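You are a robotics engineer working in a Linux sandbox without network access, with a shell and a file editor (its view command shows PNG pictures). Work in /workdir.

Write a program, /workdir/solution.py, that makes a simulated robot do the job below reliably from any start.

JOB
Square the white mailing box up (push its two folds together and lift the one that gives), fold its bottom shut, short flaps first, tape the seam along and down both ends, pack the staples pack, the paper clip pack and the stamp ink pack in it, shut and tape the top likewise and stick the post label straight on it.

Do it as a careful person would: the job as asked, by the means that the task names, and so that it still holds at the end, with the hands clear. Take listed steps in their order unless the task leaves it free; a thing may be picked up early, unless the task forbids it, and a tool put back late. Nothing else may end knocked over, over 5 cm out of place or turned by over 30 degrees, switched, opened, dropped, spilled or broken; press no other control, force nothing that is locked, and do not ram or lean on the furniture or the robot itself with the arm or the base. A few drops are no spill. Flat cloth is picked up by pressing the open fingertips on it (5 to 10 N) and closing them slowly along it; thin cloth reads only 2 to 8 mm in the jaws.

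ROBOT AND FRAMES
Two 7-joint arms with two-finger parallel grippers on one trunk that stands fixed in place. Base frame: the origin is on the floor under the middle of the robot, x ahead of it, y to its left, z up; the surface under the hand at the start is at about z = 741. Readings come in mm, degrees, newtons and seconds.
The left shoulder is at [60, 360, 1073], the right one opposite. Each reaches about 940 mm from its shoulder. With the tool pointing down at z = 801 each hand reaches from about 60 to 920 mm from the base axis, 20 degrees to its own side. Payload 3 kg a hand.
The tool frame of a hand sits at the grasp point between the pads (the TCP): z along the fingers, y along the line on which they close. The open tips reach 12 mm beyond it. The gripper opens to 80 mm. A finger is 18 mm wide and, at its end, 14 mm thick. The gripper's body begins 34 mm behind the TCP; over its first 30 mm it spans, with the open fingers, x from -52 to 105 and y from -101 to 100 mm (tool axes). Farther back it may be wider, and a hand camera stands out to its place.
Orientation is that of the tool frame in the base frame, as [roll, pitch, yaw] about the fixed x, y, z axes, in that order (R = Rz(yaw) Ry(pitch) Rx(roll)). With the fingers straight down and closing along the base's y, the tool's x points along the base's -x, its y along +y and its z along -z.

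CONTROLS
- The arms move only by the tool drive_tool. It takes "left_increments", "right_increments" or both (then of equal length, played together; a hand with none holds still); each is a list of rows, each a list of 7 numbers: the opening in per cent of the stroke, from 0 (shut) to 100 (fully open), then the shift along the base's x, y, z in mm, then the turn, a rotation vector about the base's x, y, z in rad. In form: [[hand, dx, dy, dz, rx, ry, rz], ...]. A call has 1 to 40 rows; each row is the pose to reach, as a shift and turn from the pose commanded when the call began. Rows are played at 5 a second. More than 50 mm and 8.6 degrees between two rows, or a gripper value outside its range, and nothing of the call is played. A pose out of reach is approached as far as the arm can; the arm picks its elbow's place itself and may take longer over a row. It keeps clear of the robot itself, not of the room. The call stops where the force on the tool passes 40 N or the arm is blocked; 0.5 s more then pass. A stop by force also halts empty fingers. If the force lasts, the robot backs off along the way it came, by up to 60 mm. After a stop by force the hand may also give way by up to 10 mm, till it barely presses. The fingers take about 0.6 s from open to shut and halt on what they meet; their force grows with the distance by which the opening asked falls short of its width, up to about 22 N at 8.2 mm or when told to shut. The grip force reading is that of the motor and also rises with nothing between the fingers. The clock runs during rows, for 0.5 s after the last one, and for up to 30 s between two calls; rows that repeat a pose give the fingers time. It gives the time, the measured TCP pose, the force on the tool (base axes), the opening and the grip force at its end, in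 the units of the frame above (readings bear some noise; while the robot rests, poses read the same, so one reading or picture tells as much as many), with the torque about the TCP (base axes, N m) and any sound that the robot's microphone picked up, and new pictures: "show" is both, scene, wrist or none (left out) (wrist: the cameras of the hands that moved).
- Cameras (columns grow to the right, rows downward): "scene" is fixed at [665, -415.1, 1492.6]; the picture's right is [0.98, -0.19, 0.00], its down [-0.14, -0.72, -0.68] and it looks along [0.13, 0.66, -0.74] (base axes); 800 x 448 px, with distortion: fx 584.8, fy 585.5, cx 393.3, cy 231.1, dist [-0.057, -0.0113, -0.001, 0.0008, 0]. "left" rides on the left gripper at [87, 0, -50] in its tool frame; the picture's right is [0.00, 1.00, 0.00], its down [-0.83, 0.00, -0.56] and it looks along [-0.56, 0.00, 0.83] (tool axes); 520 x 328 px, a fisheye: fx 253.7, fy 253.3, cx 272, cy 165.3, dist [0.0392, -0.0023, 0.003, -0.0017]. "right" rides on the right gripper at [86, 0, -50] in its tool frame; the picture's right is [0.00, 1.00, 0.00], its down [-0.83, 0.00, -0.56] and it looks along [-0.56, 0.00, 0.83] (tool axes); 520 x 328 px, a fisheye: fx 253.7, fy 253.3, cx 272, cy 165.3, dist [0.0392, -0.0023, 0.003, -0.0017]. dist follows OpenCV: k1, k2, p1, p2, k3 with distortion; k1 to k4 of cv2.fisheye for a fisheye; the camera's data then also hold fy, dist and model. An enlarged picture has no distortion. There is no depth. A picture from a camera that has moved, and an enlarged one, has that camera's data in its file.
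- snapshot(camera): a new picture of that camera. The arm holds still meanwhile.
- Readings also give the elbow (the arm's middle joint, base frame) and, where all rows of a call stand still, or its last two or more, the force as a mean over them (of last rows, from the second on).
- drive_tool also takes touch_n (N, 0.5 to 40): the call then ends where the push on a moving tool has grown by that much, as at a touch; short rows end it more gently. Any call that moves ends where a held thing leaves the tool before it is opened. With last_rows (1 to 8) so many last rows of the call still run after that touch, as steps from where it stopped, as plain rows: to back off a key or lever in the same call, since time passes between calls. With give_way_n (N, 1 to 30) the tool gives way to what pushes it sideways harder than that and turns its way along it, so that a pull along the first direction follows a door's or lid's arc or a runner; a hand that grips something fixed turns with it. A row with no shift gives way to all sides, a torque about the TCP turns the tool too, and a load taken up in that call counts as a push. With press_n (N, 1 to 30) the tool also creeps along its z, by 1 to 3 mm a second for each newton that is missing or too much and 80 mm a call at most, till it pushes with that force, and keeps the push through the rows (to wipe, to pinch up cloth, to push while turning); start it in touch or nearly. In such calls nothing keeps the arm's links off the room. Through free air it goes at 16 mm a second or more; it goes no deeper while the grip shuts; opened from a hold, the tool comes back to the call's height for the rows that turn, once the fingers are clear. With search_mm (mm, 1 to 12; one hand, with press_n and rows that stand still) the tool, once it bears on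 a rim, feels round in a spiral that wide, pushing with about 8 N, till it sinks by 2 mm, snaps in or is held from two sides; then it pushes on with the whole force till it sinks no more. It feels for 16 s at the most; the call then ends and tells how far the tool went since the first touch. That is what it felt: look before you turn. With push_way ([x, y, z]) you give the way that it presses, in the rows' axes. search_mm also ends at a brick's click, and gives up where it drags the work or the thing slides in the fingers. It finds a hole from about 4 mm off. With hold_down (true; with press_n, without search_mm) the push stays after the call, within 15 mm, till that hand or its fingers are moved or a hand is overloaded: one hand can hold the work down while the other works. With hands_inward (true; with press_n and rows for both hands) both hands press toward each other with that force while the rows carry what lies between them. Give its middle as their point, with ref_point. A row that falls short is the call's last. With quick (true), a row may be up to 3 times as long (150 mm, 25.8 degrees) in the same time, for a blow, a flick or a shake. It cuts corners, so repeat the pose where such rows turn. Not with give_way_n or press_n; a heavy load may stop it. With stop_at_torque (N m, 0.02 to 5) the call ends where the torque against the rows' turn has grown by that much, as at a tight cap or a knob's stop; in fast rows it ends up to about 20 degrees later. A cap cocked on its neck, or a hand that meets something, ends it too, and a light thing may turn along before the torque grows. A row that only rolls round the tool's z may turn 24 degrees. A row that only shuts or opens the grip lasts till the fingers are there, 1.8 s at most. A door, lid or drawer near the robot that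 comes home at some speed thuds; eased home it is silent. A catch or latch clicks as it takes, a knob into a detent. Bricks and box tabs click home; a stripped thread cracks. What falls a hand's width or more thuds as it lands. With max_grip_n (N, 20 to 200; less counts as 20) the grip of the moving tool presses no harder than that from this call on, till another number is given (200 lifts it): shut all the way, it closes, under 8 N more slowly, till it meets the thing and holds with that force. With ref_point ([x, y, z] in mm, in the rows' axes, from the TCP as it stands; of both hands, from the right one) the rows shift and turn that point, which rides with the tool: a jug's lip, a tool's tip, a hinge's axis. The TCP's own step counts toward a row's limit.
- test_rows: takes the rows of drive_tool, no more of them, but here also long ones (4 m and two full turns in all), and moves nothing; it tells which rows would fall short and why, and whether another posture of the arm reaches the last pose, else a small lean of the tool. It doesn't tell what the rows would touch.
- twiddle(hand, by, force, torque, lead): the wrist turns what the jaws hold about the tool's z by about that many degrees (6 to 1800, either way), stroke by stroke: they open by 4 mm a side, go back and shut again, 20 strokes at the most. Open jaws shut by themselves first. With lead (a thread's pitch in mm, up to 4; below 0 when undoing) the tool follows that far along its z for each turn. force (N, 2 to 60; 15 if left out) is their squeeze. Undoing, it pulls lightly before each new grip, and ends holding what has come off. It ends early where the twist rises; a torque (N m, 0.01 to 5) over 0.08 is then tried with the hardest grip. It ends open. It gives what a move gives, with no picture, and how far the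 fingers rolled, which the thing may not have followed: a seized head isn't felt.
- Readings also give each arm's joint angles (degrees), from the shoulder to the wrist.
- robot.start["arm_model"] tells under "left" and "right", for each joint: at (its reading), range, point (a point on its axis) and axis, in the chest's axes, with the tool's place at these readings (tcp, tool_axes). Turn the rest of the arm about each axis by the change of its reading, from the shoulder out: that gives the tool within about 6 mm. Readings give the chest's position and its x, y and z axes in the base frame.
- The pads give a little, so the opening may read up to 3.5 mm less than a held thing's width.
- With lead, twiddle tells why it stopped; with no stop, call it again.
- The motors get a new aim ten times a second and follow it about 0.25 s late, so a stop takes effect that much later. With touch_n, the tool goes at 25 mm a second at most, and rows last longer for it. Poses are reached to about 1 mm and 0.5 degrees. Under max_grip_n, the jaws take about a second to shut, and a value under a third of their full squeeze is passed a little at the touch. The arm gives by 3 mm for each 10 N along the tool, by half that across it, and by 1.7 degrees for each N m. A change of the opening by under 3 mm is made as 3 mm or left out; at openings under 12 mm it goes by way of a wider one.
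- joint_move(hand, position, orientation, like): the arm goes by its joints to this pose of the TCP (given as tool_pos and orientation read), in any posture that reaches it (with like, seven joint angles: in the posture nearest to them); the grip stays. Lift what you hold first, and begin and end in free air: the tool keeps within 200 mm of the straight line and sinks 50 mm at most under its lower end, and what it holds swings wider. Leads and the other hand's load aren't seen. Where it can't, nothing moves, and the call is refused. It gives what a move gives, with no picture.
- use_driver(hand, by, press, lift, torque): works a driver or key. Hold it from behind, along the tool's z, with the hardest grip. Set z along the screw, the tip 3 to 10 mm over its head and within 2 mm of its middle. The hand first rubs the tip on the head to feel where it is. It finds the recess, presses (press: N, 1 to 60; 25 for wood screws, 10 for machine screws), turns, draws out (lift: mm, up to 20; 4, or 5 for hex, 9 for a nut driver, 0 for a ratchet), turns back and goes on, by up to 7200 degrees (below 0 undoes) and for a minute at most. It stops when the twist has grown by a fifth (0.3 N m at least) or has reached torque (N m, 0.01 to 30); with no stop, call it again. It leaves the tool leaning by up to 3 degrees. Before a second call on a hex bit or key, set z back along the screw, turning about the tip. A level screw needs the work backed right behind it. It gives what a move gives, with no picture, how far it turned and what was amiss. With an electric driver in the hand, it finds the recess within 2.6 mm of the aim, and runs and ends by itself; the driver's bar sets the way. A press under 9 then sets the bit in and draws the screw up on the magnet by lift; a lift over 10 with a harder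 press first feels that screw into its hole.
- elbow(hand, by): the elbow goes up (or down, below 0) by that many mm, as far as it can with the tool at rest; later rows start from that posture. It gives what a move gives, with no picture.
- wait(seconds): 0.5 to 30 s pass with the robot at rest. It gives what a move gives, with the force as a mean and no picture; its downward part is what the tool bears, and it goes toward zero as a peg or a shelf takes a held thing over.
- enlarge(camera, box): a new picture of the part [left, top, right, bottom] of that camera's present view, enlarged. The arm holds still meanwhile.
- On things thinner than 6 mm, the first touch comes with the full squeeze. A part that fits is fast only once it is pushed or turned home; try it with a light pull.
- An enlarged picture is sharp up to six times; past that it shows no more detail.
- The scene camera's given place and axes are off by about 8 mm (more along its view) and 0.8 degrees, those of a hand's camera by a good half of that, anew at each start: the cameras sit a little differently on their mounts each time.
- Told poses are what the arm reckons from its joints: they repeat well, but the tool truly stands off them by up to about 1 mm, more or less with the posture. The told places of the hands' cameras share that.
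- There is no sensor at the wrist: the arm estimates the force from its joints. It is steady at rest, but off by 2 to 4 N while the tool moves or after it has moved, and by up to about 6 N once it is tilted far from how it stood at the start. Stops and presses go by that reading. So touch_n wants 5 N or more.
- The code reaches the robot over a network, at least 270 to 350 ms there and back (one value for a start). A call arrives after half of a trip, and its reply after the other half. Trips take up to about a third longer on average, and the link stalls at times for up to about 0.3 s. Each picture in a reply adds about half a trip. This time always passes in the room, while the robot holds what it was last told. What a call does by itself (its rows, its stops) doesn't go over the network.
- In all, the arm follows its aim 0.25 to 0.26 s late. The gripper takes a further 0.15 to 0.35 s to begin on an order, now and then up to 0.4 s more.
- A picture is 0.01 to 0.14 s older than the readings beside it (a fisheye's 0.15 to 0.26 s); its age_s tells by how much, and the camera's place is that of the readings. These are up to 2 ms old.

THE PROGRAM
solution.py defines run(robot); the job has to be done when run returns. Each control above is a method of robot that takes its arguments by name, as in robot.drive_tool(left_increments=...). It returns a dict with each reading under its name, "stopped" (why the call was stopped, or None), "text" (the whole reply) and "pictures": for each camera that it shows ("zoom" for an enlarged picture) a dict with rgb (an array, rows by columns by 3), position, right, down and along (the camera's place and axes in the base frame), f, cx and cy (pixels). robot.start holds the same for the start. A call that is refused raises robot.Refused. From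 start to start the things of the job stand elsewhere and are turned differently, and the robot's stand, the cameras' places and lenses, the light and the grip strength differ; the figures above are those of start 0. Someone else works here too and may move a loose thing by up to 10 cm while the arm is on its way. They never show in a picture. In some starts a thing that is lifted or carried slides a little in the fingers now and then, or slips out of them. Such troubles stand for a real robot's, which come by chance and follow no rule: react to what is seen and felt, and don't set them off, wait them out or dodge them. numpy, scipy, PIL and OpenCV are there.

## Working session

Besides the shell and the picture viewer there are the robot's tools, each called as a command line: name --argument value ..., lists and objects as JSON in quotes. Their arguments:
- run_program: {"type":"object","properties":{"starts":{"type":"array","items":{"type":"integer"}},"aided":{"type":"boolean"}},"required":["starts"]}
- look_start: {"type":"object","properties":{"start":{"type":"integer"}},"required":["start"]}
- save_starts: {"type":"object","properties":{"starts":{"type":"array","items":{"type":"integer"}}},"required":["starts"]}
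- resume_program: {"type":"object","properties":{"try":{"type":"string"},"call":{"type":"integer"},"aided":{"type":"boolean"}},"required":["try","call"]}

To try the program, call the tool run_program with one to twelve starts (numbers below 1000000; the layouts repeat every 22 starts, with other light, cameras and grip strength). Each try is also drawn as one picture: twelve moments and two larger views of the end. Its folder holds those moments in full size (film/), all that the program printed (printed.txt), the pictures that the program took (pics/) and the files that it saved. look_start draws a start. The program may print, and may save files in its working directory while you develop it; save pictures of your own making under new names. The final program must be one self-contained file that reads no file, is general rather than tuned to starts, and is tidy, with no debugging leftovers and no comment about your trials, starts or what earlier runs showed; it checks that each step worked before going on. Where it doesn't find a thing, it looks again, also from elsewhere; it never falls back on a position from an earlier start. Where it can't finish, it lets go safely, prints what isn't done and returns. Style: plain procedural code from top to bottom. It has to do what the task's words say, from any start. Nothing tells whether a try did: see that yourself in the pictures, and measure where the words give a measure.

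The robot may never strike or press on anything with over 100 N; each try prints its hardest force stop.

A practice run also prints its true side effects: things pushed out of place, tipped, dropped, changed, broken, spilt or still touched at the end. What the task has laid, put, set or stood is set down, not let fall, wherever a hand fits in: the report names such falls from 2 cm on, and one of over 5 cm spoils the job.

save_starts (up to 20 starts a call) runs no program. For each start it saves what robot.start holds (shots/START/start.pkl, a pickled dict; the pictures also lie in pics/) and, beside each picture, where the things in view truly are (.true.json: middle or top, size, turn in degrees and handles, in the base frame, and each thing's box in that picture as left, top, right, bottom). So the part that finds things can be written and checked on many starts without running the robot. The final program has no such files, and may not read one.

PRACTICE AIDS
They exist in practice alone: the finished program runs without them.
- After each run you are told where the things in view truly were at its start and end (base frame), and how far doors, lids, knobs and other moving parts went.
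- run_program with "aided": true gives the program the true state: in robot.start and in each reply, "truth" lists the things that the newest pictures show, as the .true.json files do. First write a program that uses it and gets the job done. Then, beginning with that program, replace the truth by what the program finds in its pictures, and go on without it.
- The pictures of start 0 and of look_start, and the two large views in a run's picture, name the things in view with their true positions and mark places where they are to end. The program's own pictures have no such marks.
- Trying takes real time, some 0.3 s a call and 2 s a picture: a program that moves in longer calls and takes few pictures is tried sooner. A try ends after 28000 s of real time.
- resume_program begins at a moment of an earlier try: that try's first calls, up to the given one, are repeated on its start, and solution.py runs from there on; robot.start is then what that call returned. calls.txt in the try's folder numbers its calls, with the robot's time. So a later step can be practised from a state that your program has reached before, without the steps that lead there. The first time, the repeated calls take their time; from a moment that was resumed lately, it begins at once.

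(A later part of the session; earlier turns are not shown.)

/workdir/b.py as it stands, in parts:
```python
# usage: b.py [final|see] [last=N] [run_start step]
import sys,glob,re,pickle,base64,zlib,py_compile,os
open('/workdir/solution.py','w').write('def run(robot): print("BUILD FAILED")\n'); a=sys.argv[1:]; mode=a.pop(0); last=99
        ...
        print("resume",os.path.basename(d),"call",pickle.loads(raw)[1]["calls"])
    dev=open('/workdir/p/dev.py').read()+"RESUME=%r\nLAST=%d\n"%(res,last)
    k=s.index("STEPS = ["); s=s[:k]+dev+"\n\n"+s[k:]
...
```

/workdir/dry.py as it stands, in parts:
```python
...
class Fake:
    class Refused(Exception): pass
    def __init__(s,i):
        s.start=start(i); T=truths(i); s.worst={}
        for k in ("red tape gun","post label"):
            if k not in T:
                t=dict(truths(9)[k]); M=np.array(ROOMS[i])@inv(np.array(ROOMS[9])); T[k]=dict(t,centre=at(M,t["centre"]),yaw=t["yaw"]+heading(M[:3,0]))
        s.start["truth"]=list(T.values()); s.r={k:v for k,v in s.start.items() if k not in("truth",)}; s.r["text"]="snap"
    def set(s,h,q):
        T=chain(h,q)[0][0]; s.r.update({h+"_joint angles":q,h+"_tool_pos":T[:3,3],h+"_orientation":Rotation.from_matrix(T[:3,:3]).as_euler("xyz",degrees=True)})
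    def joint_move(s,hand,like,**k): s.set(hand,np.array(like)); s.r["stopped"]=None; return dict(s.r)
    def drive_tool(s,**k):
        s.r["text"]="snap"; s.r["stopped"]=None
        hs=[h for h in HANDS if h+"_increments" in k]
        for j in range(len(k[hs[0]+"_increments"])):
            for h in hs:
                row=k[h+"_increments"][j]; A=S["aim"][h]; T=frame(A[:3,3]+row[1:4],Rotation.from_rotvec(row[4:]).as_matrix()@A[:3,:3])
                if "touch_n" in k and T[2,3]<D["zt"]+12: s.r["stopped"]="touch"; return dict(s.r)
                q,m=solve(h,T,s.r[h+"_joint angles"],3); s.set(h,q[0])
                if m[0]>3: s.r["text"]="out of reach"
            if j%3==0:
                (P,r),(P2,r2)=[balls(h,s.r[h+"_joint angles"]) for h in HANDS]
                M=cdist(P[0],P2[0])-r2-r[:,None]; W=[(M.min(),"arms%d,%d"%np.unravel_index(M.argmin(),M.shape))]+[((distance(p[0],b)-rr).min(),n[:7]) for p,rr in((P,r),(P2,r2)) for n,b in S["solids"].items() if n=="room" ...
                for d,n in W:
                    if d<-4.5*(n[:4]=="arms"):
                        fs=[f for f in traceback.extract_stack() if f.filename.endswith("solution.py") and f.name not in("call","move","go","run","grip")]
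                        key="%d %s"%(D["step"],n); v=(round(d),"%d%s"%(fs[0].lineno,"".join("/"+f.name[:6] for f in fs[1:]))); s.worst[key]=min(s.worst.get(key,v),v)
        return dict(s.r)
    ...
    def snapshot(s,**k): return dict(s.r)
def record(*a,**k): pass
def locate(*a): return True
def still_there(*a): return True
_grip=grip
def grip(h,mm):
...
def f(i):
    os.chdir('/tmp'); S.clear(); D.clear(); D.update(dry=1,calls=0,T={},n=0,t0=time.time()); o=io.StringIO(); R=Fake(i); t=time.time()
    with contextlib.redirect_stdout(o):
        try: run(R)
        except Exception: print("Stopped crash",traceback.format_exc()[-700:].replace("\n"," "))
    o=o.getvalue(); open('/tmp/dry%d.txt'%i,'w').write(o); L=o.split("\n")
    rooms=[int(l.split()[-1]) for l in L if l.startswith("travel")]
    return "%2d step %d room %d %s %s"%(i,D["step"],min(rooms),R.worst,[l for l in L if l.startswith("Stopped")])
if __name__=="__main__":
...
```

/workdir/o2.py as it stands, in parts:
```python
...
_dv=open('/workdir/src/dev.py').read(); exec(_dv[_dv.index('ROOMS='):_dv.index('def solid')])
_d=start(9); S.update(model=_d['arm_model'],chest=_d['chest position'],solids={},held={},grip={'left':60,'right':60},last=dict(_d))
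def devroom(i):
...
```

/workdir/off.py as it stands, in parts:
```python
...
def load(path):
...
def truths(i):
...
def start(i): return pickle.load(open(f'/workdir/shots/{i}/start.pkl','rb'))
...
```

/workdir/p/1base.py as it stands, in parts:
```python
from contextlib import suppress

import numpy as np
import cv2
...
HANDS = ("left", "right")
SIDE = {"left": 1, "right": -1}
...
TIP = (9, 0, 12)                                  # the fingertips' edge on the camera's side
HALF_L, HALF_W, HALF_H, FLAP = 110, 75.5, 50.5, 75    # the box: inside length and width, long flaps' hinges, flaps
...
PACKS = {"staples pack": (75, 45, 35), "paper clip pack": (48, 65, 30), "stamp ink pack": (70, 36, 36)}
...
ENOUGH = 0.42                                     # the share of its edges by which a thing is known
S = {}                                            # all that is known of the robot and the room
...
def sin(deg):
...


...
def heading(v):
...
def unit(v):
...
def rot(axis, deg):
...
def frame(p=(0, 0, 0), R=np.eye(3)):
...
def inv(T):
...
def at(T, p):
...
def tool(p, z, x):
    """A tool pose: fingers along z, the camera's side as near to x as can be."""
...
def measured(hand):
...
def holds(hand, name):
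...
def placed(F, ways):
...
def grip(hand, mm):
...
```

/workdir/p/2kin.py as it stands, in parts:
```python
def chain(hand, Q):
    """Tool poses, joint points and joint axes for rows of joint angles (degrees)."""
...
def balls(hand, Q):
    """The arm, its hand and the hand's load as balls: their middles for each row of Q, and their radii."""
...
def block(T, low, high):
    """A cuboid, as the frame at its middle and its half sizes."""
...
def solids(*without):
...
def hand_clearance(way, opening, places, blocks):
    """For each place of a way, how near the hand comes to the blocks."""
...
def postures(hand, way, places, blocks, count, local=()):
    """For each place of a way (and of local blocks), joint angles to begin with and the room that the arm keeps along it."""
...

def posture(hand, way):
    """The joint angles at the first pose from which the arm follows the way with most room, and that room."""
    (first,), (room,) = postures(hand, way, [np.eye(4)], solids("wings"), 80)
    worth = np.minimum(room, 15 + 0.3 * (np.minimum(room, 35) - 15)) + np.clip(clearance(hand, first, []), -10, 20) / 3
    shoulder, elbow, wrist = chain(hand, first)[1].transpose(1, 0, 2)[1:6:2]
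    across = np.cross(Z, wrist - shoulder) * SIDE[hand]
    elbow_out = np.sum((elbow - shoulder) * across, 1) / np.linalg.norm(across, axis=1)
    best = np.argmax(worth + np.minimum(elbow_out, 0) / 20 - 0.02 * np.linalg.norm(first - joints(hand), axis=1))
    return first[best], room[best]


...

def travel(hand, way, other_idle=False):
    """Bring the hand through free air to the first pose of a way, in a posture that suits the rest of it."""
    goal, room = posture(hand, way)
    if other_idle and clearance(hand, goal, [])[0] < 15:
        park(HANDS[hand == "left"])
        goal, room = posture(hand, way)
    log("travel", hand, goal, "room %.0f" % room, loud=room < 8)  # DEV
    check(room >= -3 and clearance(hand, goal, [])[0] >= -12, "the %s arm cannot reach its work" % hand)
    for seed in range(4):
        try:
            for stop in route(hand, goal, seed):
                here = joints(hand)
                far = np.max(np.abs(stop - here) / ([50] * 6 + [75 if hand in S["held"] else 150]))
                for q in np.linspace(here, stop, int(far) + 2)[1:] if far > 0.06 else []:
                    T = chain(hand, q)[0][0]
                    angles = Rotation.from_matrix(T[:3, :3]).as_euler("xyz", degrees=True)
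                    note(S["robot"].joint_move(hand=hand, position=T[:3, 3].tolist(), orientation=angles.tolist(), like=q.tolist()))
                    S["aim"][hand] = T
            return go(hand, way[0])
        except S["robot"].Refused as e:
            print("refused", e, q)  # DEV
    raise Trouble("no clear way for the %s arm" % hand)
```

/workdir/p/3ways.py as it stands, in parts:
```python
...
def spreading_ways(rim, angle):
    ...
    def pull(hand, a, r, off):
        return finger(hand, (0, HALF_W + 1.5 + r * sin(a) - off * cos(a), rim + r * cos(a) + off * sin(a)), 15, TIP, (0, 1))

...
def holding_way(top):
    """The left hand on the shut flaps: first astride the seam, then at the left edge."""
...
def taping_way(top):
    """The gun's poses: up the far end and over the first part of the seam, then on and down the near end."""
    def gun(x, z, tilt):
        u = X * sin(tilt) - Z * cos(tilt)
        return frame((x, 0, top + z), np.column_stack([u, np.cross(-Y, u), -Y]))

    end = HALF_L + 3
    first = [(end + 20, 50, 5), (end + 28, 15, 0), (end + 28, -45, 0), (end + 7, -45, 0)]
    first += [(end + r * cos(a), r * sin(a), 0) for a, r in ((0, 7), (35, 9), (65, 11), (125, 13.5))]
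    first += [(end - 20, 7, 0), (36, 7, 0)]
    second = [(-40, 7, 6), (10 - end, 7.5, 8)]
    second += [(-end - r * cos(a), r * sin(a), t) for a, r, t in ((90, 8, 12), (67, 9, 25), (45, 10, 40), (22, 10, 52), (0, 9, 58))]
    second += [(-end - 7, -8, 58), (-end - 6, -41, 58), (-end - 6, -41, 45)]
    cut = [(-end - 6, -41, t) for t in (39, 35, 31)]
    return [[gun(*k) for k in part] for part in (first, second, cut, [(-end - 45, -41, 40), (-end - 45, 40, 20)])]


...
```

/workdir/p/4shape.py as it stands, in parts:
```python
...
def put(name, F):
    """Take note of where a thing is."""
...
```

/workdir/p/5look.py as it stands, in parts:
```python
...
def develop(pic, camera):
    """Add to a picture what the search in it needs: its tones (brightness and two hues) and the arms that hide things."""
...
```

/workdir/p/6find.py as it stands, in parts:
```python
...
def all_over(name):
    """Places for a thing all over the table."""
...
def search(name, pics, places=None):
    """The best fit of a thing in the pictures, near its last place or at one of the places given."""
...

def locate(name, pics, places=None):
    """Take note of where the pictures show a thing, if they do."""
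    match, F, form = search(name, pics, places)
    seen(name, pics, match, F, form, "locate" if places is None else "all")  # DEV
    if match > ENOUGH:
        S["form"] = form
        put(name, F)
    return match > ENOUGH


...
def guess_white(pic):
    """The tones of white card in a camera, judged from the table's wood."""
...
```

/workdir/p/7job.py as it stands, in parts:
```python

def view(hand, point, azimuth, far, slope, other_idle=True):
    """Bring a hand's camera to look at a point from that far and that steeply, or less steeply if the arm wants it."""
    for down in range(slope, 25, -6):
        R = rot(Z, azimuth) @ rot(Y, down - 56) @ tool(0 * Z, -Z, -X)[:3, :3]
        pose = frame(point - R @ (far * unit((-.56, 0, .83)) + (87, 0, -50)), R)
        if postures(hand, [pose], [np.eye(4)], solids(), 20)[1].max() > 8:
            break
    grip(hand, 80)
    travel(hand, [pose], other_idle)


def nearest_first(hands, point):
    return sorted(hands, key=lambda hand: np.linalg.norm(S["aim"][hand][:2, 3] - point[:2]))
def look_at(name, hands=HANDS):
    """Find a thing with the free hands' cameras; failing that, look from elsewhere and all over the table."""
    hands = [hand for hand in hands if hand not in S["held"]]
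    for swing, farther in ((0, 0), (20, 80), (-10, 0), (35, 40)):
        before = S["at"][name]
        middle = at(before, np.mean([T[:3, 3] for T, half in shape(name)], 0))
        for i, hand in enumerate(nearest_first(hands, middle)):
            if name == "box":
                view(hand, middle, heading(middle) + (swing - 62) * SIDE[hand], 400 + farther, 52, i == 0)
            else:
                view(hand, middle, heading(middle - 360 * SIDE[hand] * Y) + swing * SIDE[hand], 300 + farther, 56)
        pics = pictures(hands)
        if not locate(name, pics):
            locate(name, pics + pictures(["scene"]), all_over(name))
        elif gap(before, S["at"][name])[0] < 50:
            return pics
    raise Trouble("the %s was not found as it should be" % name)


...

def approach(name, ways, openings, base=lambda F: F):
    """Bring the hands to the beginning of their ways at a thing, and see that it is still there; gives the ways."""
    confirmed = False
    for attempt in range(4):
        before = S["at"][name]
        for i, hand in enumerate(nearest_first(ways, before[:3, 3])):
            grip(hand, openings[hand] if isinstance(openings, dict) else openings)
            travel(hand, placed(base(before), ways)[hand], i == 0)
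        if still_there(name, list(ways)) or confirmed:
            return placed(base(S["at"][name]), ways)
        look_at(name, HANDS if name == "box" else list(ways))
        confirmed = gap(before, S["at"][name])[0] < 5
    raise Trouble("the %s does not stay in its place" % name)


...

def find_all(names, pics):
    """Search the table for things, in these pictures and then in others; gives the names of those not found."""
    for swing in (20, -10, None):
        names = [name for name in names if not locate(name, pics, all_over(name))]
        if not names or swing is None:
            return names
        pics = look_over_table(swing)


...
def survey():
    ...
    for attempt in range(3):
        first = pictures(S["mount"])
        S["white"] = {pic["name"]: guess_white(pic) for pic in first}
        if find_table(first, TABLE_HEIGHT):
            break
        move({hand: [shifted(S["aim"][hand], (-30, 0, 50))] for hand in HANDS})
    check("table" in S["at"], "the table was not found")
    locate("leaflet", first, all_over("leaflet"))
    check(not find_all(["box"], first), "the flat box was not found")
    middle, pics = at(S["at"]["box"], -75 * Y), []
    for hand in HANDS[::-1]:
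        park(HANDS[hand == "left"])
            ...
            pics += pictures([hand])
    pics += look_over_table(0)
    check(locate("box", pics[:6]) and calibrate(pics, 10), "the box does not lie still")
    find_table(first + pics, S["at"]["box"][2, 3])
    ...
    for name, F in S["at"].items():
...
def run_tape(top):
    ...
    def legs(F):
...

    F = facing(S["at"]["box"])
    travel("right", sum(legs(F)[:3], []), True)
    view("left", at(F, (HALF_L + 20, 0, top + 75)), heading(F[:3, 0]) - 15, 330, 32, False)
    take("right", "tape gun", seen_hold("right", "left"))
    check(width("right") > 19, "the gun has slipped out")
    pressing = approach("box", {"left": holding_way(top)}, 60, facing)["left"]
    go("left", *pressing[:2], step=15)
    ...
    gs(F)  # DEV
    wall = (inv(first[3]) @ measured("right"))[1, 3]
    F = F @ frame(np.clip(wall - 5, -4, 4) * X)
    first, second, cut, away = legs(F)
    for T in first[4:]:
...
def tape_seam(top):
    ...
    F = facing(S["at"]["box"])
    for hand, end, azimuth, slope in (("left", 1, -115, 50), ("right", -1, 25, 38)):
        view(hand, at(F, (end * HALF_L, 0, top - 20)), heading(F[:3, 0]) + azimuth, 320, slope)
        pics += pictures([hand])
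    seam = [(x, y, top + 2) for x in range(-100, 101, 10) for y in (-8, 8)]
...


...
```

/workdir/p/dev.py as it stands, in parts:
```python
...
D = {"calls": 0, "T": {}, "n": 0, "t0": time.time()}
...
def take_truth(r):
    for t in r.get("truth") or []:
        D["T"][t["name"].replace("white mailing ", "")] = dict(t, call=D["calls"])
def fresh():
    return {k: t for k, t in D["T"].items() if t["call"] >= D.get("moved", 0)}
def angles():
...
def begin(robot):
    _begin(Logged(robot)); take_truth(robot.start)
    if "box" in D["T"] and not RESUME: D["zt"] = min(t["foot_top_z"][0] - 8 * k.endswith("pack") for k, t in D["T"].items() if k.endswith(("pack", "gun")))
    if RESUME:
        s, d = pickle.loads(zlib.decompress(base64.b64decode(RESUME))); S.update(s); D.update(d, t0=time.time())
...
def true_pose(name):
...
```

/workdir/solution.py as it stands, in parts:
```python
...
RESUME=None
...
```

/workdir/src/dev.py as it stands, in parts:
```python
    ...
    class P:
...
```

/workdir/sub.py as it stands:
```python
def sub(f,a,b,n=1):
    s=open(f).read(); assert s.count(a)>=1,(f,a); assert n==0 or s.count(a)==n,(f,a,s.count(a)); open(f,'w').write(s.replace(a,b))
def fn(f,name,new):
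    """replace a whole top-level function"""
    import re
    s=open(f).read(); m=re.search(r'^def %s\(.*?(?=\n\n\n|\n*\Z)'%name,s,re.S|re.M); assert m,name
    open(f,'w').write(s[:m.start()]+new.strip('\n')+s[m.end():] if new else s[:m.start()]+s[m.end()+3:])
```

```bash
cd /workdir && python3 - <<'E'
from sub import *
sub('p/7job.py','''    wall = (inv(first[3]) @ measured("right"))[1, 3]
    F = F @ frame(np.clip(wall - 5, -4, 4) * X)
''','''    roller = inv(F) @ measured("right") @ inv(S["held"]["right"][1])
    F = F @ frame(np.clip(roller[0, 3] - HALF_L - 15, -3, 4) * X)
''')
s=open('dry.py').read()
a=s.index("    def __init__"); b=s.index("    def set(s")
s=s[:a]+'''    def __init__(s,i):
        s.start=start(i); T=truths(i); s.worst={}; s.i=i; s.tilt=0
        for k in ("red tape gun","post label","order board"):
            if k not in T:
                t=dict(truths(9)[k]); M=TB[i]@inv(TB[9]); T[k]=dict(t,centre=at(M,t["centre"]),yaw=t["yaw"]+heading(M[:3,0]))
                if k=="order board": T[k]["centre"]=np.mean([T[n]["centre"] for n in PACKS],0)
                T[k]["foot_top_z"]=[999,999]
        s.start["truth"]=list(T.values()); s.r={k:v for k,v in s.start.items() if k not in("truth",)}; s.r["text"]="snap rip"
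'''+s[b:]
s=s.replace('''s.r["text"]="snap";''','''s.r["text"]="snap rip";''')
s=s.replace('''        T=chain(h,q)[0][0]; s.r.update''','''        T=chain(h,q)[0][0]; s.r[h+"_gripper_width"]=S["grip"][h]+4 if S["grip"][h] else 22; s.r.update''')
s=s.replace('''s.set(hand,np.array(like)); s.r["stopped"]=None; return dict(s.r)''','''
        s.set(hand,np.array(like)); s.r["stopped"]=None
        if holds(hand,"tape gun"): s.tilt=max(s.tilt,round(np.degrees(np.arccos(measured(hand)[2,0]))))
        return dict(s.r)''')
s=s.replace('n=="room" or (n in("tape gun","label","staples pack","stamp ink pack") and D["step"] not in (6,10,11,12,16,17))','n in("room","leaflet") or (n in("tape gun","label feeder","staples pack","stamp ink pack") and D["step"] not in (8,12,13,14,18,19))')
a=s.index("def record("); b=s.index("_grip=grip")
s=s[:a]+'''TB=pickle.load(open('/workdir/tables.pkl','rb')); TB[12]=pickle.load(open('/workdir/tables2.pkl','rb'))[12]
def pictures(c): return []
def find_table(p,h):
    F=TB[S["robot"].robot.i].copy(); F[2,3]=D["zt"]; put("table",F); put("room",F); return True
def locate(name,*a):
    if name not in S["at"]:
        D["moved"]=0; put(name,true_pose(name) if name!="leaflet" else S["at"]["table"]@frame((LF[S["robot"].robot.i],-600,0)))
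    return True
LF=pickle.load(open('/workdir/leaf.pkl','rb'))
def still_there(*a): return True
def calibrate(*a): return True
def coloured(*a): return 1
def seen_hold(h,c): return S["held"][h][1]
def dev_fail(): print("Stopped",traceback.format_exc()[-60:].strip())
'''+s[b:]
s=s.replace('''rooms=[int(l.split()[-1]) for l in L if l.startswith("travel")]''','''rooms=[int(l.split()[-1]) for l in L if l.startswith("travel")]+[99]''').replace('''"%2d step %d room %d %s %s"%(i,D["step"],''','''"%2d step %d tilt %d room %d %s %s"%(i,D["step"],R.tilt,''')
s=s.replace('if "touch_n" in k and T[2,3]<D["zt"]+12:','if "touch_n" in k and T[2,3]<D["zt"]+11.5:')
open('dry.py','w').write(s)
E
cat > t.py <<'E'
exec(open('o2.py').read())
LF={}; TB=pickle.load(open('/workdir/tables.pkl','rb')); TB[12]=pickle.load(open('/workdir/tables2.pkl','rb'))[12]
def log(*a,**k): pass
for i in range(22):
    d=start(i); S.update(last=d,grip={'left':80,'right':80},mount={c:np.zeros(6) for c in ('left','right','scene')},at={},solids={},model=d['arm_model'],chest=d['chest position'],form=dict(stance="lying", shear=2, upper=[0, 0, 0, 0], lower=0, taped=False))
    pics=[develop(p,c) for c,p in d['pictures'].items()]
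    S['white']={p['name']:guess_white(p) for p in pics}
    t=time.time(); find_table(pics,741); o=[]
    m,F,_=search('leaflet',pics,all_over('leaflet')); put('leaflet',F); e=inv(TB[i])@F; LF[i]=e[0,3]
    m2,B,_=search('box',pics,all_over('box')); D.update(T={k.replace('white mailing ',''):v for k,v in truths(i).items()},zt=741); g=inv(true_pose('box'))@B
    print(i,"%.2f"%m,e[:2,3],"%.0f"%heading(e[:,0]),"| %.2f"%m2,g[:2,3],"%.0f"%heading(g[:,0]),"%.1fs"%(time.time()-t))
pickle.dump(LF,open('leaf.pkl','wb'))
E
python3 t.py
```

```text
0 0.64 [ 415.5 -622.7] -1 | 0.60 [-7.1  0.3] -0 1.9s
1 0.55 [ 461.4 -604.3] 6 | 0.51 [ 0.9 -6. ] 0 1.8s
2 0.60 [ 443.6 -603.4] -5 | 0.51 [-5.3  8.6] 0 1.9s
3 0.43 [ 475.4 -589.2] 0 | 0.45 [-3.8  1.7] 0 2.0s
4 0.62 [ 449.4 -599.1] 0 | 0.44 [ 0.5 -4.9] -0 1.9s
5 0.43 [ 433.  -579.9] -4 | 0.37 [ 4.9 -4.9] -0 1.9s
6 0.65 [ 463.1 -642.2] 5 | 0.42 [ 1.3 -0.8] 0 1.9s
7 0.55 [ 482.6 -612. ] -4 | 0.38 [ 0.5 -0.8] 0 1.7s
8 0.57 [ 335.6 -603.7] 5 | 0.58 [-8.2  4.7] -0 1.9s
9 0.52 [ 420.2 -599.8] 0 | 0.49 [-6.1  4.8] -0 1.8s
10 0.36 [ 520.5 -766.3] -2 | 0.50 [-4.1 -5.1] -1 1.6s
11 0.53 [ 445.4 -606.4] -1 | 0.50 [-0.3 -5. ] -1 1.8s
12 0.36 [ 441.6 -596.8] -2 | 0.34 [ -6.1 -13.9] 0 1.8s
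13 0.61 [ 421.2 -599.8] -3 | 0.66 [-6.6  0. ] 0 2.0s
14 0.52 [ 456.1 -609.5] -2 | 0.41 [0.3 5.2] -0 1.9s
15 0.41 [ 473.9 -636. ] 1 | 0.42 [ 6.4 -6.3] 0 1.9s
16 0.53 [ 447.9 -652.1] 4 | 0.44 [-10.5   5.5] -0 1.9s
17 0.57 [ 474.2 -600.6] -1 | 0.43 [ 0.8 -5.2] -0 1.9s
18 0.57 [ 467.5 -627.4] -4 | 0.42 [ 0.9 -3.8] 0 1.8s
19 0.49 [ 450.1 -618.9] -0 | 0.44 [-13.9   1.1] -1 1.9s
20 0.56 [ 451.3 -625.4] 3 | 0.58 [-6.3  1.1] -1 1.8s
21 0.48 [ 465.1 -628.6] 1 | 0.54 [0.1 1.1] -0 1.7s
```

```bash
cd /workdir && python3 - <<'E'
from sub import *
f='p/6find.py'
sub(f,'def locate(name, pics, places=None):','def locate(name, pics, places=None, enough=ENOUGH):')
sub(f,'''    if match > ENOUGH:
        S["form"] = form
        put(name, F)
    return match > ENOUGH''','''    if match > enough:
        S["form"] = form
        put(name, F)
    return match > enough''')
f='p/7job.py'
sub(f,'def find_all(names, pics):','def find_all(names, pics, enough=ENOUGH):'); sub(f,'if not locate(name, pics, all_over(name))]','if not locate(name, pics, all_over(name), enough)]')
sub(f,'find_all(["box"], first)','find_all(["box"], first, 0.6 * ENOUGH)'); sub(f,'locate("box", pics[:6])','locate("box", pics[:6], enough=0.4 * ENOUGH)')
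import pickle; L=pickle.load(open('leaf.pkl','rb')); L[10]=400; pickle.dump(L,open('leaf.pkl','wb'))
E
python3 b.py see && time python3 dry.py 0 7
```

```text
 0 step 0 tilt 0 room 14 {} ['Stopped crash Traceback (most recent call last):   File "/workdir/dry.py", line 61, in f     try: run(R)          ~~~^^^   File "/workdir/solution.py", line 1681, in run     if not carry_out(*step):            ~~~~~~~~~^^^^^^^   File "/workdir/solution.py", line 1668, in carry_out     step(*arguments)     ~~~~^^^^^^^^^^^^   File "/workdir/solution.py", line 1108, in survey     check(locate("box", pics[:6], enough=0.4 * ENOUGH) and calibrate(pics, 10), "the box does not lie still")           ~~~~~~^^^^^^^^^^^^^^^^^^^^^^^^^^^^^^^^^^^^^^ TypeError: locate() got an unexpected keyword argument \'enough\' ']
 7 step 0 tilt 0 room 99 {} ['Stopped crash Traceback (most recent call last):   File "/workdir/dry.py", line 61, in f     try: run(R)          ~~~^^^   File "/workdir/solution.py", line 1681, in run     if not carry_out(*step):            ~~~~~~~~~^^^^^^^   File "/workdir/solution.py", line 1668, in carry_out     step(*arguments)     ~~~~^^^^^^^^^^^^   File "/workdir/solution.py", line 1095, in survey     if find_table(first, TABLE_HEIGHT):        ~~~~~~~~~~^^^^^^^^^^^^^^^^^^^^^   File "/workdir/dry.py", line 44, in find_table     F=TB[S["robot"].robot.i].copy(); F[2,3]=D["zt"]; put("table",F); put("room",F); return True                                             ~^^^^^^ KeyError: \'zt\' ']
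real	0m1.138s
user	0m1.031s
sys	0m0.091s
```

```bash
cd /workdir && python3 - <<'E'
from sub import *
f='p/dev.py'
sub(f,'''    if "box" in D["T"] and not RESUME: D["zt"] = min(t["foot_top_z"][0] - 8 * k.endswith("pack") for k, t in D["T"].items() if k.endswith(("pack", "gun")))
''','')
sub(f,'''= dict(t, call=D["calls"])
''','''= dict(t, call=D["calls"])
        if t["name"] == "staples pack": D.setdefault("zt", t["foot_top_z"][0] - 8)
''')
sub('dry.py','def locate(name,*a):','def locate(name,*a,**k):')
E
python3 b.py see && time python3 dry.py 0 7 4 13
```

```text
 0 step 20 tilt 39 room 13 {'8 arms8,33': (-24, '1668/tape_s/run_ta'), '8 arms7,34': (-19, '1668/tape_s/run_ta'), '18 arms8,33': (-17, '1668/tape_s/run_ta')} []
 7 step 8 tilt 37 room -69 {} ['Stopped uble(complaint)', 'Stopped uble(complaint)', 'Stopped uble(complaint)']
 4 step 8 tilt 41 room -96 {} ['Stopped uble(complaint)', 'Stopped uble(complaint)', 'Stopped uble(complaint)']
13 step 8 tilt 20 room -46 {} ['Stopped uble(complaint)', 'Stopped uble(complaint)', 'Stopped uble(complaint)']/workdir/solution.py:1564: UserWarning: Gimbal lock detected. Setting third angle to zero since it is not possible to uniquely determine all angles.
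  r = f(**a); take_truth(r)
/workdir/solution.py:1564: UserWarning: Gimbal lock detected. Setting third angle to zero since it is not possible to uniquely determine all angles.
  r = f(**a); take_truth(r)

real	1m18.561s
user	2m16.180s
sys	0m0.843s
```

```bash
cd /workdir && grep -A12 "^== 8" /tmp/dry7.txt | cut -c1-150 | head -24; grep -A14 "^== 8" /tmp/dry0.txt | cut -c1-150
```

```text
== 8 tape the bottom call 169 clock 0 real 19 cpu 19
travel right [-130.4   58.1  106.1  145.2  -58.8   72.6   39.5] room 29
travel right [-19.8   8.8  -0.9 140.1   0.3  31.1  89.1] room 30
route right free 49 ends 62
travel right [-36.6  47.9  62.1  86.5  60.7  52.7  62.4] room 13
route right free 0 ends 0
travel left [ 36.9   6.1   0.9 104.2  -8.3  46.7  19.1] room 42
travel left [ 56.8  22.5 -17.5  98.1   1.5  51.9  32.1] room 36
travel right [-36.6  47.9  62.1  86.5  60.7  52.7  62.4] room 13
 gun cmd [120.   0. 133.] is [120.   0. 133.] F [0. 0. 0.] FL [0. 0. 0.] w 22 snap rip
 gun cmd [120.   0. 178.] is [120.  -0. 178.] F [0. 0. 0.] FL [0. 0. 0.] w 22 snap rip
 gun cmd [120.4  -0.  183.2] is [120.4  -0.  183.2] F [0. 0. 0.] FL [0. 0. 0.] w 22 snap rip
 gun cmd [117.6  -0.  188. ] is [117.6   0.  188. ] F [0. 0. 0.] FL [0. 0. 0.] w 22 snap rip
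== 8 tape the bottom call 170 clock 0 real 19 cpu 18
travel right [-33.8   9.2  47.8 126.7  -9.3  47.5   7.9] room 47
travel right [ 29.6  27.3 -11.1 112.8   7.8  40.5  84.7] room 34
travel right [ 4.2 57.8 53.4 62.5 60.4 39.9 66.7] room 25
route right free 0 ends 0
travel left [ 19.2 -26.2  -5.5 140.1  -2.4  42.   -0.6] room 34
travel left [ 26.  -10.   -6.4 141.1  -6.8  39.5  23.7] room 21
travel right [ 4.2 57.8 53.4 62.5 60.4 39.9 66.7] room 25
 gun cmd [120.   0. 133.] is [120.   0. 133.] F [0. 0. 0.] FL [0. 0. 0.] w 22 snap rip
 gun cmd [120.   0. 178.] is [120.  -0. 178.] F [0. 0. 0.] FL [0. 0. 0.] w 22 snap rip
 gun cmd [120.4   0.  183.2] is [120.4  -0.  183.2] F [0. 0. 0.] FL [0. 0. 0.] w 22 snap rip
 gun cmd [117.6   0.  188. ] is [117.6   0.  188. ] F [0. 0. 0.] FL [0. 0. 0.] w 22 snap rip
 gun cmd [105.3   0.  189.1] is [105.3   0.  189.1] F [0. 0. 0.] FL [0. 0. 0.] w 22 snap rip
 gun cmd [ 93.   0. 185.] is [ 93.   0. 185.] F [0. 0. 0.] FL [0. 0. 0.] w 22 snap rip
 gun cmd [ 36.   0. 185.] is [ 36.  -0. 185.] F [0. 0. 0.] FL [0. 0. 0.] w 22 snap rip
```

```bash
cd /workdir && for i in 7 4 13; do grep -A80 "^== 8" /tmp/dry$i.txt | grep -E "^(travel|route|Could)" | cut -c1-120 | head -12; echo; done
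```

```text
travel right [-130.4   58.1  106.1  145.2  -58.8   72.6   39.5] room 29
travel right [-19.8   8.8  -0.9 140.1   0.3  31.1  89.1] room 30
route right free 49 ends 62
travel right [-36.6  47.9  62.1  86.5  60.7  52.7  62.4] room 13
route right free 0 ends 0
travel left [ 36.9   6.1   0.9 104.2  -8.3  46.7  19.1] room 42
travel left [ 56.8  22.5 -17.5  98.1   1.5  51.9  32.1] room 36
travel right [-36.6  47.9  62.1  86.5  60.7  52.7  62.4] room 13
travel right [-45.6  15.4   1.2 123.8  64.6  97.5  37. ] room 36
route right free 25 ends 25
travel left [ 30.2   5.3  -0.6 102.5   2.8  69.2 -41.5] room 35
travel right [ 24.5 -12.6  -8.  123.1   0.7  66.2 -37.5] room 51

travel right [ -5.6  -0.8  -3.9 136.4  -0.1  44.4  -1. ] room 38
travel right [ -6.7  19.7   3.4 125.5  -2.   34.9  83.6] room 34
travel right [-16.2  58.1  58.7  68.   54.2  45.9  67.9] room 30
route right free 0 ends 0
travel left [ 23.   -0.2   3.4 114.1  -2.4  42.2   5.5] room 42
travel left [ 34.3  14.7  -3.4 110.4  -4.4  45.8  26.4] room 35
travel right [-16.2  58.1  58.7  68.   54.2  45.9  67.9] room 30
travel right [-49.1  33.   29.7 104.9  52.3  92.9  46.2] room 36
route right free 25 ends 25
travel left [ 18.5  -1.8   1.2 113.    2.8  65.8 -40.8] room 36
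travel right [  6.8   4.   17.8 106.1   1.5  67.1 -40.5] room 68
travel left [  -6.9   57.2   31.1   48.7   -1.8   93.3 -106.4] room -96

travel right [ -2.3  -3.1 -17.7 140.3  -1.4  42.7  -1.2] room 34
travel right [ 16.4  23.3 -29.1 125.4  19.3  35.6  84.4] room 35
travel right [-1.2 47.6 11.  63.  83.9 83.  65. ] room 17
route right free 0 ends 0
travel left [ 38.3  11.5   0.1  99.2 -13.4  48.1  32.2] room 42
travel left [ 60.6  30.9 -23.9  89.5   6.5  54.5  38.8] room 35
travel right [-1.2 47.6 11.  63.  83.9 83.  65. ] room 17
travel right [-37.1  22.3   3.1 117.   72.7  90.1  39.7] room 36
route right free 25 ends 25
travel left [ 32.   10.8  -3.6  98.    3.6  68.3 -43. ] room 35
travel right [ 27.6  -7.4 -12.6 120.3   1.   63.9 -39.1] room 54
travel left [  8.4  73.7  25.1  13.3   3.4  97.9 -94.2] room -46
```

```bash
cd /workdir && python3 - <<'E'
from sub import *
f='p/7job.py'
fn(f,'view','''
def view(hand, point, azimuth, far, slope, other_idle=True):
    """Bring a hand's camera to look at a point from that far and that steeply, or less steeply or askew if the arm wants it."""
    sight, poses = unit((-.56, 0, .83)), []
    for roll, less in product((0, -35, 35, -70, 70), (0, 6, 12)):
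        R = rot(Z, azimuth) @ rot(Y, slope - less - 56) @ tool(0 * Z, -Z, -X)[:3, :3] @ rot(sight, roll)
        poses.append(frame(point - R @ (far * sight + (87, 0, -50)), R))
    room = postures(hand, [np.eye(4)], poses, solids(), 16)[1].max(1)
    room = np.minimum(room, hand_clearance([np.eye(4)], 80, poses, solids()) / 3)
    grip(hand, 80)
    travel(hand, [poses[np.argmax(np.minimum(room, 8))]], other_idle)
''')
sub('p/1base.py','from contextlib import suppress\n','from contextlib import suppress\nfrom itertools import product\n')
sub(f,'def approach(name, ways, openings, base=lambda F: F):','def approach(name, ways, openings, base=lambda F: F, keep_off=()):')
sub(f,'travel(hand, placed(base(before), ways)[hand], i == 0)','travel(hand, placed(base(before), ways)[hand], i == 0, [(base(before) @ T, half) for T, half in keep_off])')
sub(f,'''    travel("right", sum(legs(F)[:3], []), True)
    view("left", at(F, (HALF_L + 20, 0, top + 75)), heading(F[:3, 0]) - 15, 330, 32, False)
''','''    travel("right", sum(legs(F)[:3], []), True)
    view("left", at(F, (HALF_L + 25, 0, top + 110)), heading(F[:3, 0]) - 15, 330, 32, False)
''')
sub(f,'''    pressing = approach("box", {"left": holding_way(top)}, 60, facing)["left"]''','''    gun_way = block(frame(top * Z), (45, -25, 100), (190, 25, 310))
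    pressing = approach("box", {"left": holding_way(top)}, 60, facing, [gun_way])["left"]''')
sub(f,'''    for hand, end, azimuth, slope in (("left", 1, -115, 50), ("right", -1, 25, 38)):
        view(hand, at(F, (end * HALF_L, 0, top - 20)), heading(F[:3, 0]) + azimuth, 320, slope)
''','''    for hand, (end, azimuth) in zip(HANDS if F[1, 3] > 0 else HANDS[::-1], ((1, -115), (-1, -30))):
        view(hand, at(F, (end * HALF_L, 0, top - 20)), heading(F[:3, 0]) + azimuth * SIDE[hand], 320, 44)
''')
sub('p/3ways.py','first = [(end + 20, 50, 5),','first = [(end + 24, 90, 5),')
f='p/2kin.py'
sub(f,'def posture(hand, way):','def posture(hand, way, keep_off=()):'); sub(f,'[np.eye(4)], solids("wings"), 80)','[np.eye(4)], [*solids("wings"), *keep_off], 80)')
sub(f,'def travel(hand, way, other_idle=False):','def travel(hand, way, other_idle=False, keep_off=()):'); sub(f,'goal, room = posture(hand, way)','goal, room = posture(hand, way, keep_off)',2)
sub('dry.py','import sys,','import warnings; warnings.simplefilter("ignore")\nimport sys,')
sub('dry.py','traceback.format_exc()[-60:].strip()','sys.exc_info()[1]')
E
python3 b.py see && time python3 dry.py 0 7 4 13 11 10
```

```text
 0 step 20 tilt 31 room 13 {} []
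 7 step 20 tilt 42 room 6 {} []
 4 step 20 tilt 24 room 14 {} []
13 step 20 tilt 20 room 6 {} []
11 step 10 tilt 42 room 12 {} ['Stopped the left arm cannot reach its work', 'Stopped the left arm cannot reach its work', 'Stopped the left arm cannot reach its work']
10 step 20 tilt 33 room 13 {} []
real	2m25.743s
user	4m24.099s
sys	0m1.623s
```

```bash
cd /workdir && grep -A12 "^== 10" /tmp/dry11.txt | cut -c1-120; grep place /tmp/dry11.txt
```

```text
== 10 spread the top's long flaps call 285 clock 0 real 27 cpu 119
travel right [ 15.5  19.7   1.6 111.   18.8  44.3 -77.8] room 35
travel left [ 30.7  37.2  -0.   82.9  16.9  55.3 -76.7] room 35
Could not spread the top's long flaps: the left arm cannot reach its work.
Stopped the left arm cannot reach its work
travel right [ 15.4  -3.9  -1.2 123.5   2.9  57.3 -41.1] room 51
travel left [ 27.5  13.7   1.1 100.9   2.7  62.5 -42.9] room 44
travel right [ 15.7  19.7   1.4 111.   18.9  44.4 -77.8] room 35
travel left [ 30.7  37.2  -0.   82.9  16.9  55.3 -76.7] room 35
Could not spread the top's long flaps: the left arm cannot reach its work.
Stopped the left arm cannot reach its work
travel right [ 15.4  -3.9  -1.2 123.5   2.9  57.3 -41.1] room 51
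travel left [ 27.5  13.7   1.1 100.9   2.7  62.5 -42.9] room 44
place [  85.  -494.8    0. ] -5.0 room 21 clear 9
place [ 120.  -524.8    0. ] -8.0 room 25 clear 22
place [ 140.  -524.8    0. ] -8.0 room 18 clear 14
```

```bash
cd /workdir && cat > t.py <<'E'
exec(open('o2.py').read())
S['grip']={'left':70,'right':70}
(P,r),(P2,r2)=balls('left',[30.7,37.2,0,82.9,16.9,55.3,-76.7]),balls('right',[15.5,19.7,1.6,111.,18.8,44.3,-77.8])
M=cdist(P[0],P2[0])-r2-r[:,None]
for k in np.argsort(M.ravel())[:5]: i,j=np.unravel_index(k,M.shape); print(i,j,M[i,j].round(),P[0][i],P2[0][j])
print(P[0][8]-P[0][9],P2[0][8]-P2[0][9])
E
python3 t.py
```

```text
8 8 -20.0 [ 573.1  -33.7 1173.6] [ 560.3 -129.  1175.1]
20 20 23.0 [ 673.3  -66.9 1028.4] [ 665.  -127.  1029.6]
7 8 41.0 [ 508.1   -0.6 1217.5] [ 560.3 -129.  1175.1]
8 7 41.0 [ 573.1  -33.7 1173.6] [ 498.5 -143.5 1231.8]
7 7 52.0 [ 508.1   -0.6 1217.5] [ 498.5 -143.5 1231.8]
[-29.  -71.8  20.1] [-6.  77.2 20.3]
```

```bash
cd /workdir && python3 - <<'E'
from sub import *
sub('p/3ways.py','off * sin(a)), 15, TIP, (0, 1))','off * sin(a)), 20 - a / 22, TIP, (0, 1))')
E
python3 b.py see && (nohup python3 dry.py > /tmp/dryall.txt 2>&1 &) ; sleep 3; echo ok
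```

```text
ok
```

run_program --starts '[0,7]' --aided true

```text
start 0: the program ran to its end; ended at 654 s after 330 calls; force stops 2, the hardest at 44 N; side effects: none; picture: runs/061_start0/film.png
truly, at the start (base frame, mm): white mailing box middle [712.0, 249.0, 742.0], turned -83.0 degrees; staples pack middle [644.0, 546.0, 766.0], turned -72.0 degrees; white mailing box inside top [668.0, 244.0, 819.0], turned -83.0 degrees; paper clip pack middle [731.0, 568.0, 764.0], turned -82.0 degrees; stamp ink pack middle [711.0, 465.0, 767.0], turned 12.0 degrees; post label middle [859.0, -61.0, 816.0], turned -76.0 degrees; white mailing box back bottom flap middle [642.0, 90.0, 751.0], turned to 0.0 degrees (shut 90.0, open 0.0); white mailing box right bottom flap middle [650.0, 55.0, 745.0], turned to -0.0 degrees (shut 90.0, open 0.0); white mailing box left bottom flap middle [624.0, 274.0, 749.0], turned to 0.0 degrees (shut 90.0, open 0.0); order board middle [698.0, 518.0, 745.0], turned -76.0 degrees; white mailing box front bottom flap middle [624.0, 238.0, 742.0], turned to 0.0 degrees (shut 90.0, open 0.0); white mailing box back wall middle [730.0, 100.0, 751.0], turned to 178.0 degrees (shut 90.0, open 0.0); white mailing box right wall middle [734.0, 65.0, 745.0], turned to 2.0 degrees (shut 90.0, open 0.0); white mailing box left wall middle [708.0, 284.0, 749.0], turned to 2.0 degrees (shut 90.0, open 0.0); white mailing box right top flap middle [819.0, 76.0, 745.0], turned to -0.0 degrees (shut 90.0, open 0.0); white mailing box back top flap middle [818.0, 111.0, 751.0], turned to 0.0 degrees (shut 90.0, open 0.0)
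truly, at the end (base frame, mm): white mailing box middle [571.0, 125.0, 867.0], turned -1.0 degrees; staples pack middle [644.0, 546.0, 766.0], turned -72.0 degrees; white mailing box inside top [572.0, 202.0, 912.0], turned -1.0 degrees; paper clip pack middle [731.0, 568.0, 764.0], turned -82.0 degrees; stamp ink pack middle [711.0, 465.0, 767.0], turned 12.0 degrees; post label middle [859.0, -61.0, 816.0], turned -76.0 degrees; red tape gun middle [738.0, -180.0, 770.0], turned -77.0 degrees; white mailing box left bottom flap middle [501.0, 201.0, 912.0], turned to 93.1 degrees (shut 90.0, open 0.0); white mailing box left wall middle [463.0, 204.0, 867.0], turned to 87.4 degrees (shut 90.0, open 0.0); white mailing box front bottom flap middle [571.0, 163.0, 917.0], turned to 90.4 degrees (shut 90.0, open 0.0); white mailing box back bottom flap middle [579.0, 240.0, 917.0], turned to 90.4 degrees (shut 90.0, open 0.0); white mailing box back wall middle [579.0, 279.0, 867.0], turned to 92.6 degrees (shut 90.0, open 0.0); white mailing box front top flap middle [571.0, 125.0, 778.0], turned to 0.2 degrees (shut 90.0, open 0.0); white mailing box right bottom flap middle [649.0, 202.0, 912.0], turned to 93.4 degrees (shut 90.0, open 0.0); white mailing box left top flap middle [463.0, 204.0, 782.0], turned to 0.0 degrees (shut 90.0, open 0.0); white mailing box back top flap middle [579.0, 278.0, 778.0], turned to 0.8 degrees (shut 90.0, open 0.0)
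truly, parts that move: white mailing box back bottom flap turns from 90 (shut) to 0 (open) degrees: 0 at the start, 0 to 90.4 on the way, 90.4 at the end; white mailing box right bottom flap turns from 90 (shut) to 0 (open) degrees: -0 at the start, -0.1 to 154 on the way, 93.4 at the end; white mailing box left bottom flap turns from 90 (shut) to 0 (open) degrees: 0 at the start, 0 to 153.5 on the way, 93.1 at the end; white mailing box front bottom flap turns from 90 (shut) to 0 (open) degrees: 0 at the start, 0 to 90.4 on the way, 90.4 at the end; white mailing box back wall turns from 90 (shut) to 0 (open) degrees: 178 at the start, 45 to 178 on the way, 92.6 at the end; white mailing box right wall turns from 90 (shut) to 0 (open) degrees: 2 at the start, 2 to 135 on the way, 87.4 at the end; white mailing box left wall turns from 90 (shut) to 0 (open) degrees: 2 at the start, 2 to 135 on the way, 87.4 at the end; white mailing box right top flap turns from 90 (shut) to 0 (open) degrees: -0 at the start, -0 to -0 on the way, -0 at the end
  ! 227 drive_tool stopped in row 7 (right hand): the held thing left the tool; the commanded pose is now the measured one
Could not tape the bottom: stopped in row 7 (right hand): the held thing left the tool; the commanded pose is now the measured one.
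  call 227
  ! 274 drive_tool stopped in row 7 (left hand): the force on the tool passed its limit at 44 N (the readings are from after the stop); the commanded pose is now the measured one
Could not tape the bottom: stopped in row 7 (left hand): the force on the tool passed its limit at 44 N (the readings are from after the stop); the commanded pose is now the measured one.
  call 274
  ! 310 drive_tool stopped in row 7 (left hand): the force on the tool passed its limit at 44 N (the readings are from after the stop); the commanded pose is now the measured one
Could not tape the bottom: stopped in row 7 (left hand): the force on the tool passed its limit at 44 N (the readings are from after the stop); the commanded pose is now the measured one.
  call 310
Not done: tape the bottom; turn it over; spread the top's long flaps; turn it for packing; pack the staples pack; pack the paper clip pack; pack the stamp ink pack; fold the top's short flaps; turn it back for taping; fold the top's long flaps; tape the top; stick the label on; press the label down
end: step 8 calls 313 clock 616 real 621

start 7: the program ran to its end; ended at 685 s after 348 calls; force stops 0; side effects: none; picture: runs/061_start7/film.png
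truly, at the start (base frame, mm): staples pack middle [829.0, 139.0, 775.0], turned -101.0 degrees; white mailing box inside top [651.0, -142.0, 828.0], turned -110.0 degrees; paper clip pack middle [916.0, 116.0, 773.0], turned -111.0 degrees; stamp ink pack middle [849.0, 36.0, 776.0], turned -17.0 degrees; post label middle [707.0, -487.0, 825.0], turned -133.0 degrees; white mailing box back wall middle [641.0, -298.0, 761.0], turned to 178.0 degrees (shut 90.0, open 0.0); white mailing box back bottom flap middle [557.0, -267.0, 761.0], turned to 0.0 degrees (shut 90.0, open 0.0); white mailing box back top flap middle [724.0, -329.0, 761.0], turned to 0.0 degrees (shut 90.0, open 0.0); label feeder middle [732.0, -510.0, 787.0], turned -133.0 degrees; white mailing box front bottom flap middle [610.0, -126.0, 751.0], turned to 0.0 degrees (shut 90.0, open 0.0); white mailing box front top flap middle [776.0, -188.0, 751.0], turned to 0.0 degrees (shut 90.0, open 0.0); white mailing box left wall middle [705.0, -124.0, 758.0], turned to 2.0 degrees (shut 90.0, open 0.0); red tape gun middle [518.0, -576.0, 779.0], turned -110.0 degrees; white mailing box left bottom flap middle [626.0, -95.0, 758.0], turned to 0.0 degrees (shut 90.0, open 0.0); white mailing box left top flap middle [785.0, -154.0, 758.0], turned to 0.0 degrees (shut 90.0, open 0.0); order board middle [862.0, 89.0, 754.0], turned -105.0 degrees
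truly, at the end (base frame, mm): white mailing box middle [619.0, -166.0, 876.0], turned -18.0 degrees; staples pack middle [829.0, 139.0, 775.0], turned -101.0 degrees; white mailing box inside top [643.0, -93.0, 921.0], turned -18.0 degrees; paper clip pack middle [916.0, 116.0, 773.0], turned -111.0 degrees; stamp ink pack middle [849.0, 36.0, 776.0], turned -17.0 degrees; post label middle [707.0, -487.0, 825.0], turned -133.0 degrees; red tape gun middle [516.0, -587.0, 779.0], turned -109.0 degrees; white mailing box left bottom flap middle [576.0, -72.0, 921.0], turned to 92.4 degrees (shut 90.0, open 0.0); white mailing box left wall middle [540.0, -59.0, 876.0], turned to 87.5 degrees (shut 90.0, open 0.0); white mailing box back wall middle [674.0, -22.0, 876.0], turned to 92.5 degrees (shut 90.0, open 0.0); white mailing box back bottom flap middle [662.0, -59.0, 927.0], turned to 90.4 degrees (shut 90.0, open 0.0); white mailing box front bottom flap middle [631.0, -130.0, 927.0], turned to 90.4 degrees (shut 90.0, open 0.0); white mailing box left top flap middle [540.0, -59.0, 791.0], turned to 0.0 degrees (shut 90.0, open 0.0); white mailing box front top flap middle [619.0, -166.0, 787.0], turned to 0.6 degrees (shut 90.0, open 0.0); label feeder middle [732.0, -510.0, 787.0], turned -133.0 degrees
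truly, parts that move: white mailing box back wall turns from 90 (shut) to 0 (open) degrees: 178 at the start, 45 to 178 on the way, 92.5 at the end; white mailing box back bottom flap turns from 90 (shut) to 0 (open) degrees: 0 at the start, -1.5 to 90.4 on the way, 90.4 at the end; white mailing box back top flap turns from 90 (shut) to 0 (open) degrees: 0 at the start, 0 to 1 on the way, 0.3 at the end; white mailing box front bottom flap turns from 90 (shut) to 0 (open) degrees: 0 at the start, 0 to 90.4 on the way, 90.4 at the end; white mailing box front top flap turns from 90 (shut) to 0 (open) degrees: 0 at the start, -0.5 to 0.6 on the way, 0.6 at the end; white mailing box left wall turns from 90 (shut) to 0 (open) degrees: 2 at the start, 2 to 135 on the way, 87.5 at the end; white mailing box left bottom flap turns from 90 (shut) to 0 (open) degrees: 0 at the start, 0 to 152.1 on the way, 92.4 at the end; white mailing box left top flap turns from 90 (shut) to 0 (open) degrees: 0 at the start, 0 to 0 on the way, 0 at the end
  locate box rec 27 0.54 moved [-2.   0.7  0.2] err [-4.1  2.6 -0.5  0.1] [93. 48. 86. 53. 95.] [ 1. -5. -6. -0.  2.]
  locate tape gun rec 28 0.69 moved [ 0.7  1.8 -0.2] err [ 1.3  5.1 -0.5  0.7]
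Could not tape the bottom: the gun's roller is caught.
  call 269
Could not tape the bottom: the gun's roller is caught.
  call 299
  locate box rec 37 0.59 moved [0.1 0.  0. ] err [-4.1  2.1 -0.5 -0.2] [93. 86. 88. 90. 95.] [-0. -5. -4. -1.  1.]
  check box rec 39 0.40 moved [ 1.9 -0.7 -0.4] err [-2.3  1.4 -0.5 -0.6] [92. 83. 76. 87. 17.] [ -1.  -7. -17.  -4. -77.]
Could not tape the bottom: the gun's roller is caught.
  call 329
Not done: tape the bottom; turn it over; spread the top's long flaps; turn it for packing; pack the staples pack; pack the paper clip pack; pack the stamp ink pack; fold the top's short flaps; turn it back for taping; fold the top's long flaps; tape the top; stick the label on; press the label down
end: step 8 calls 332 clock 649 real 663
```

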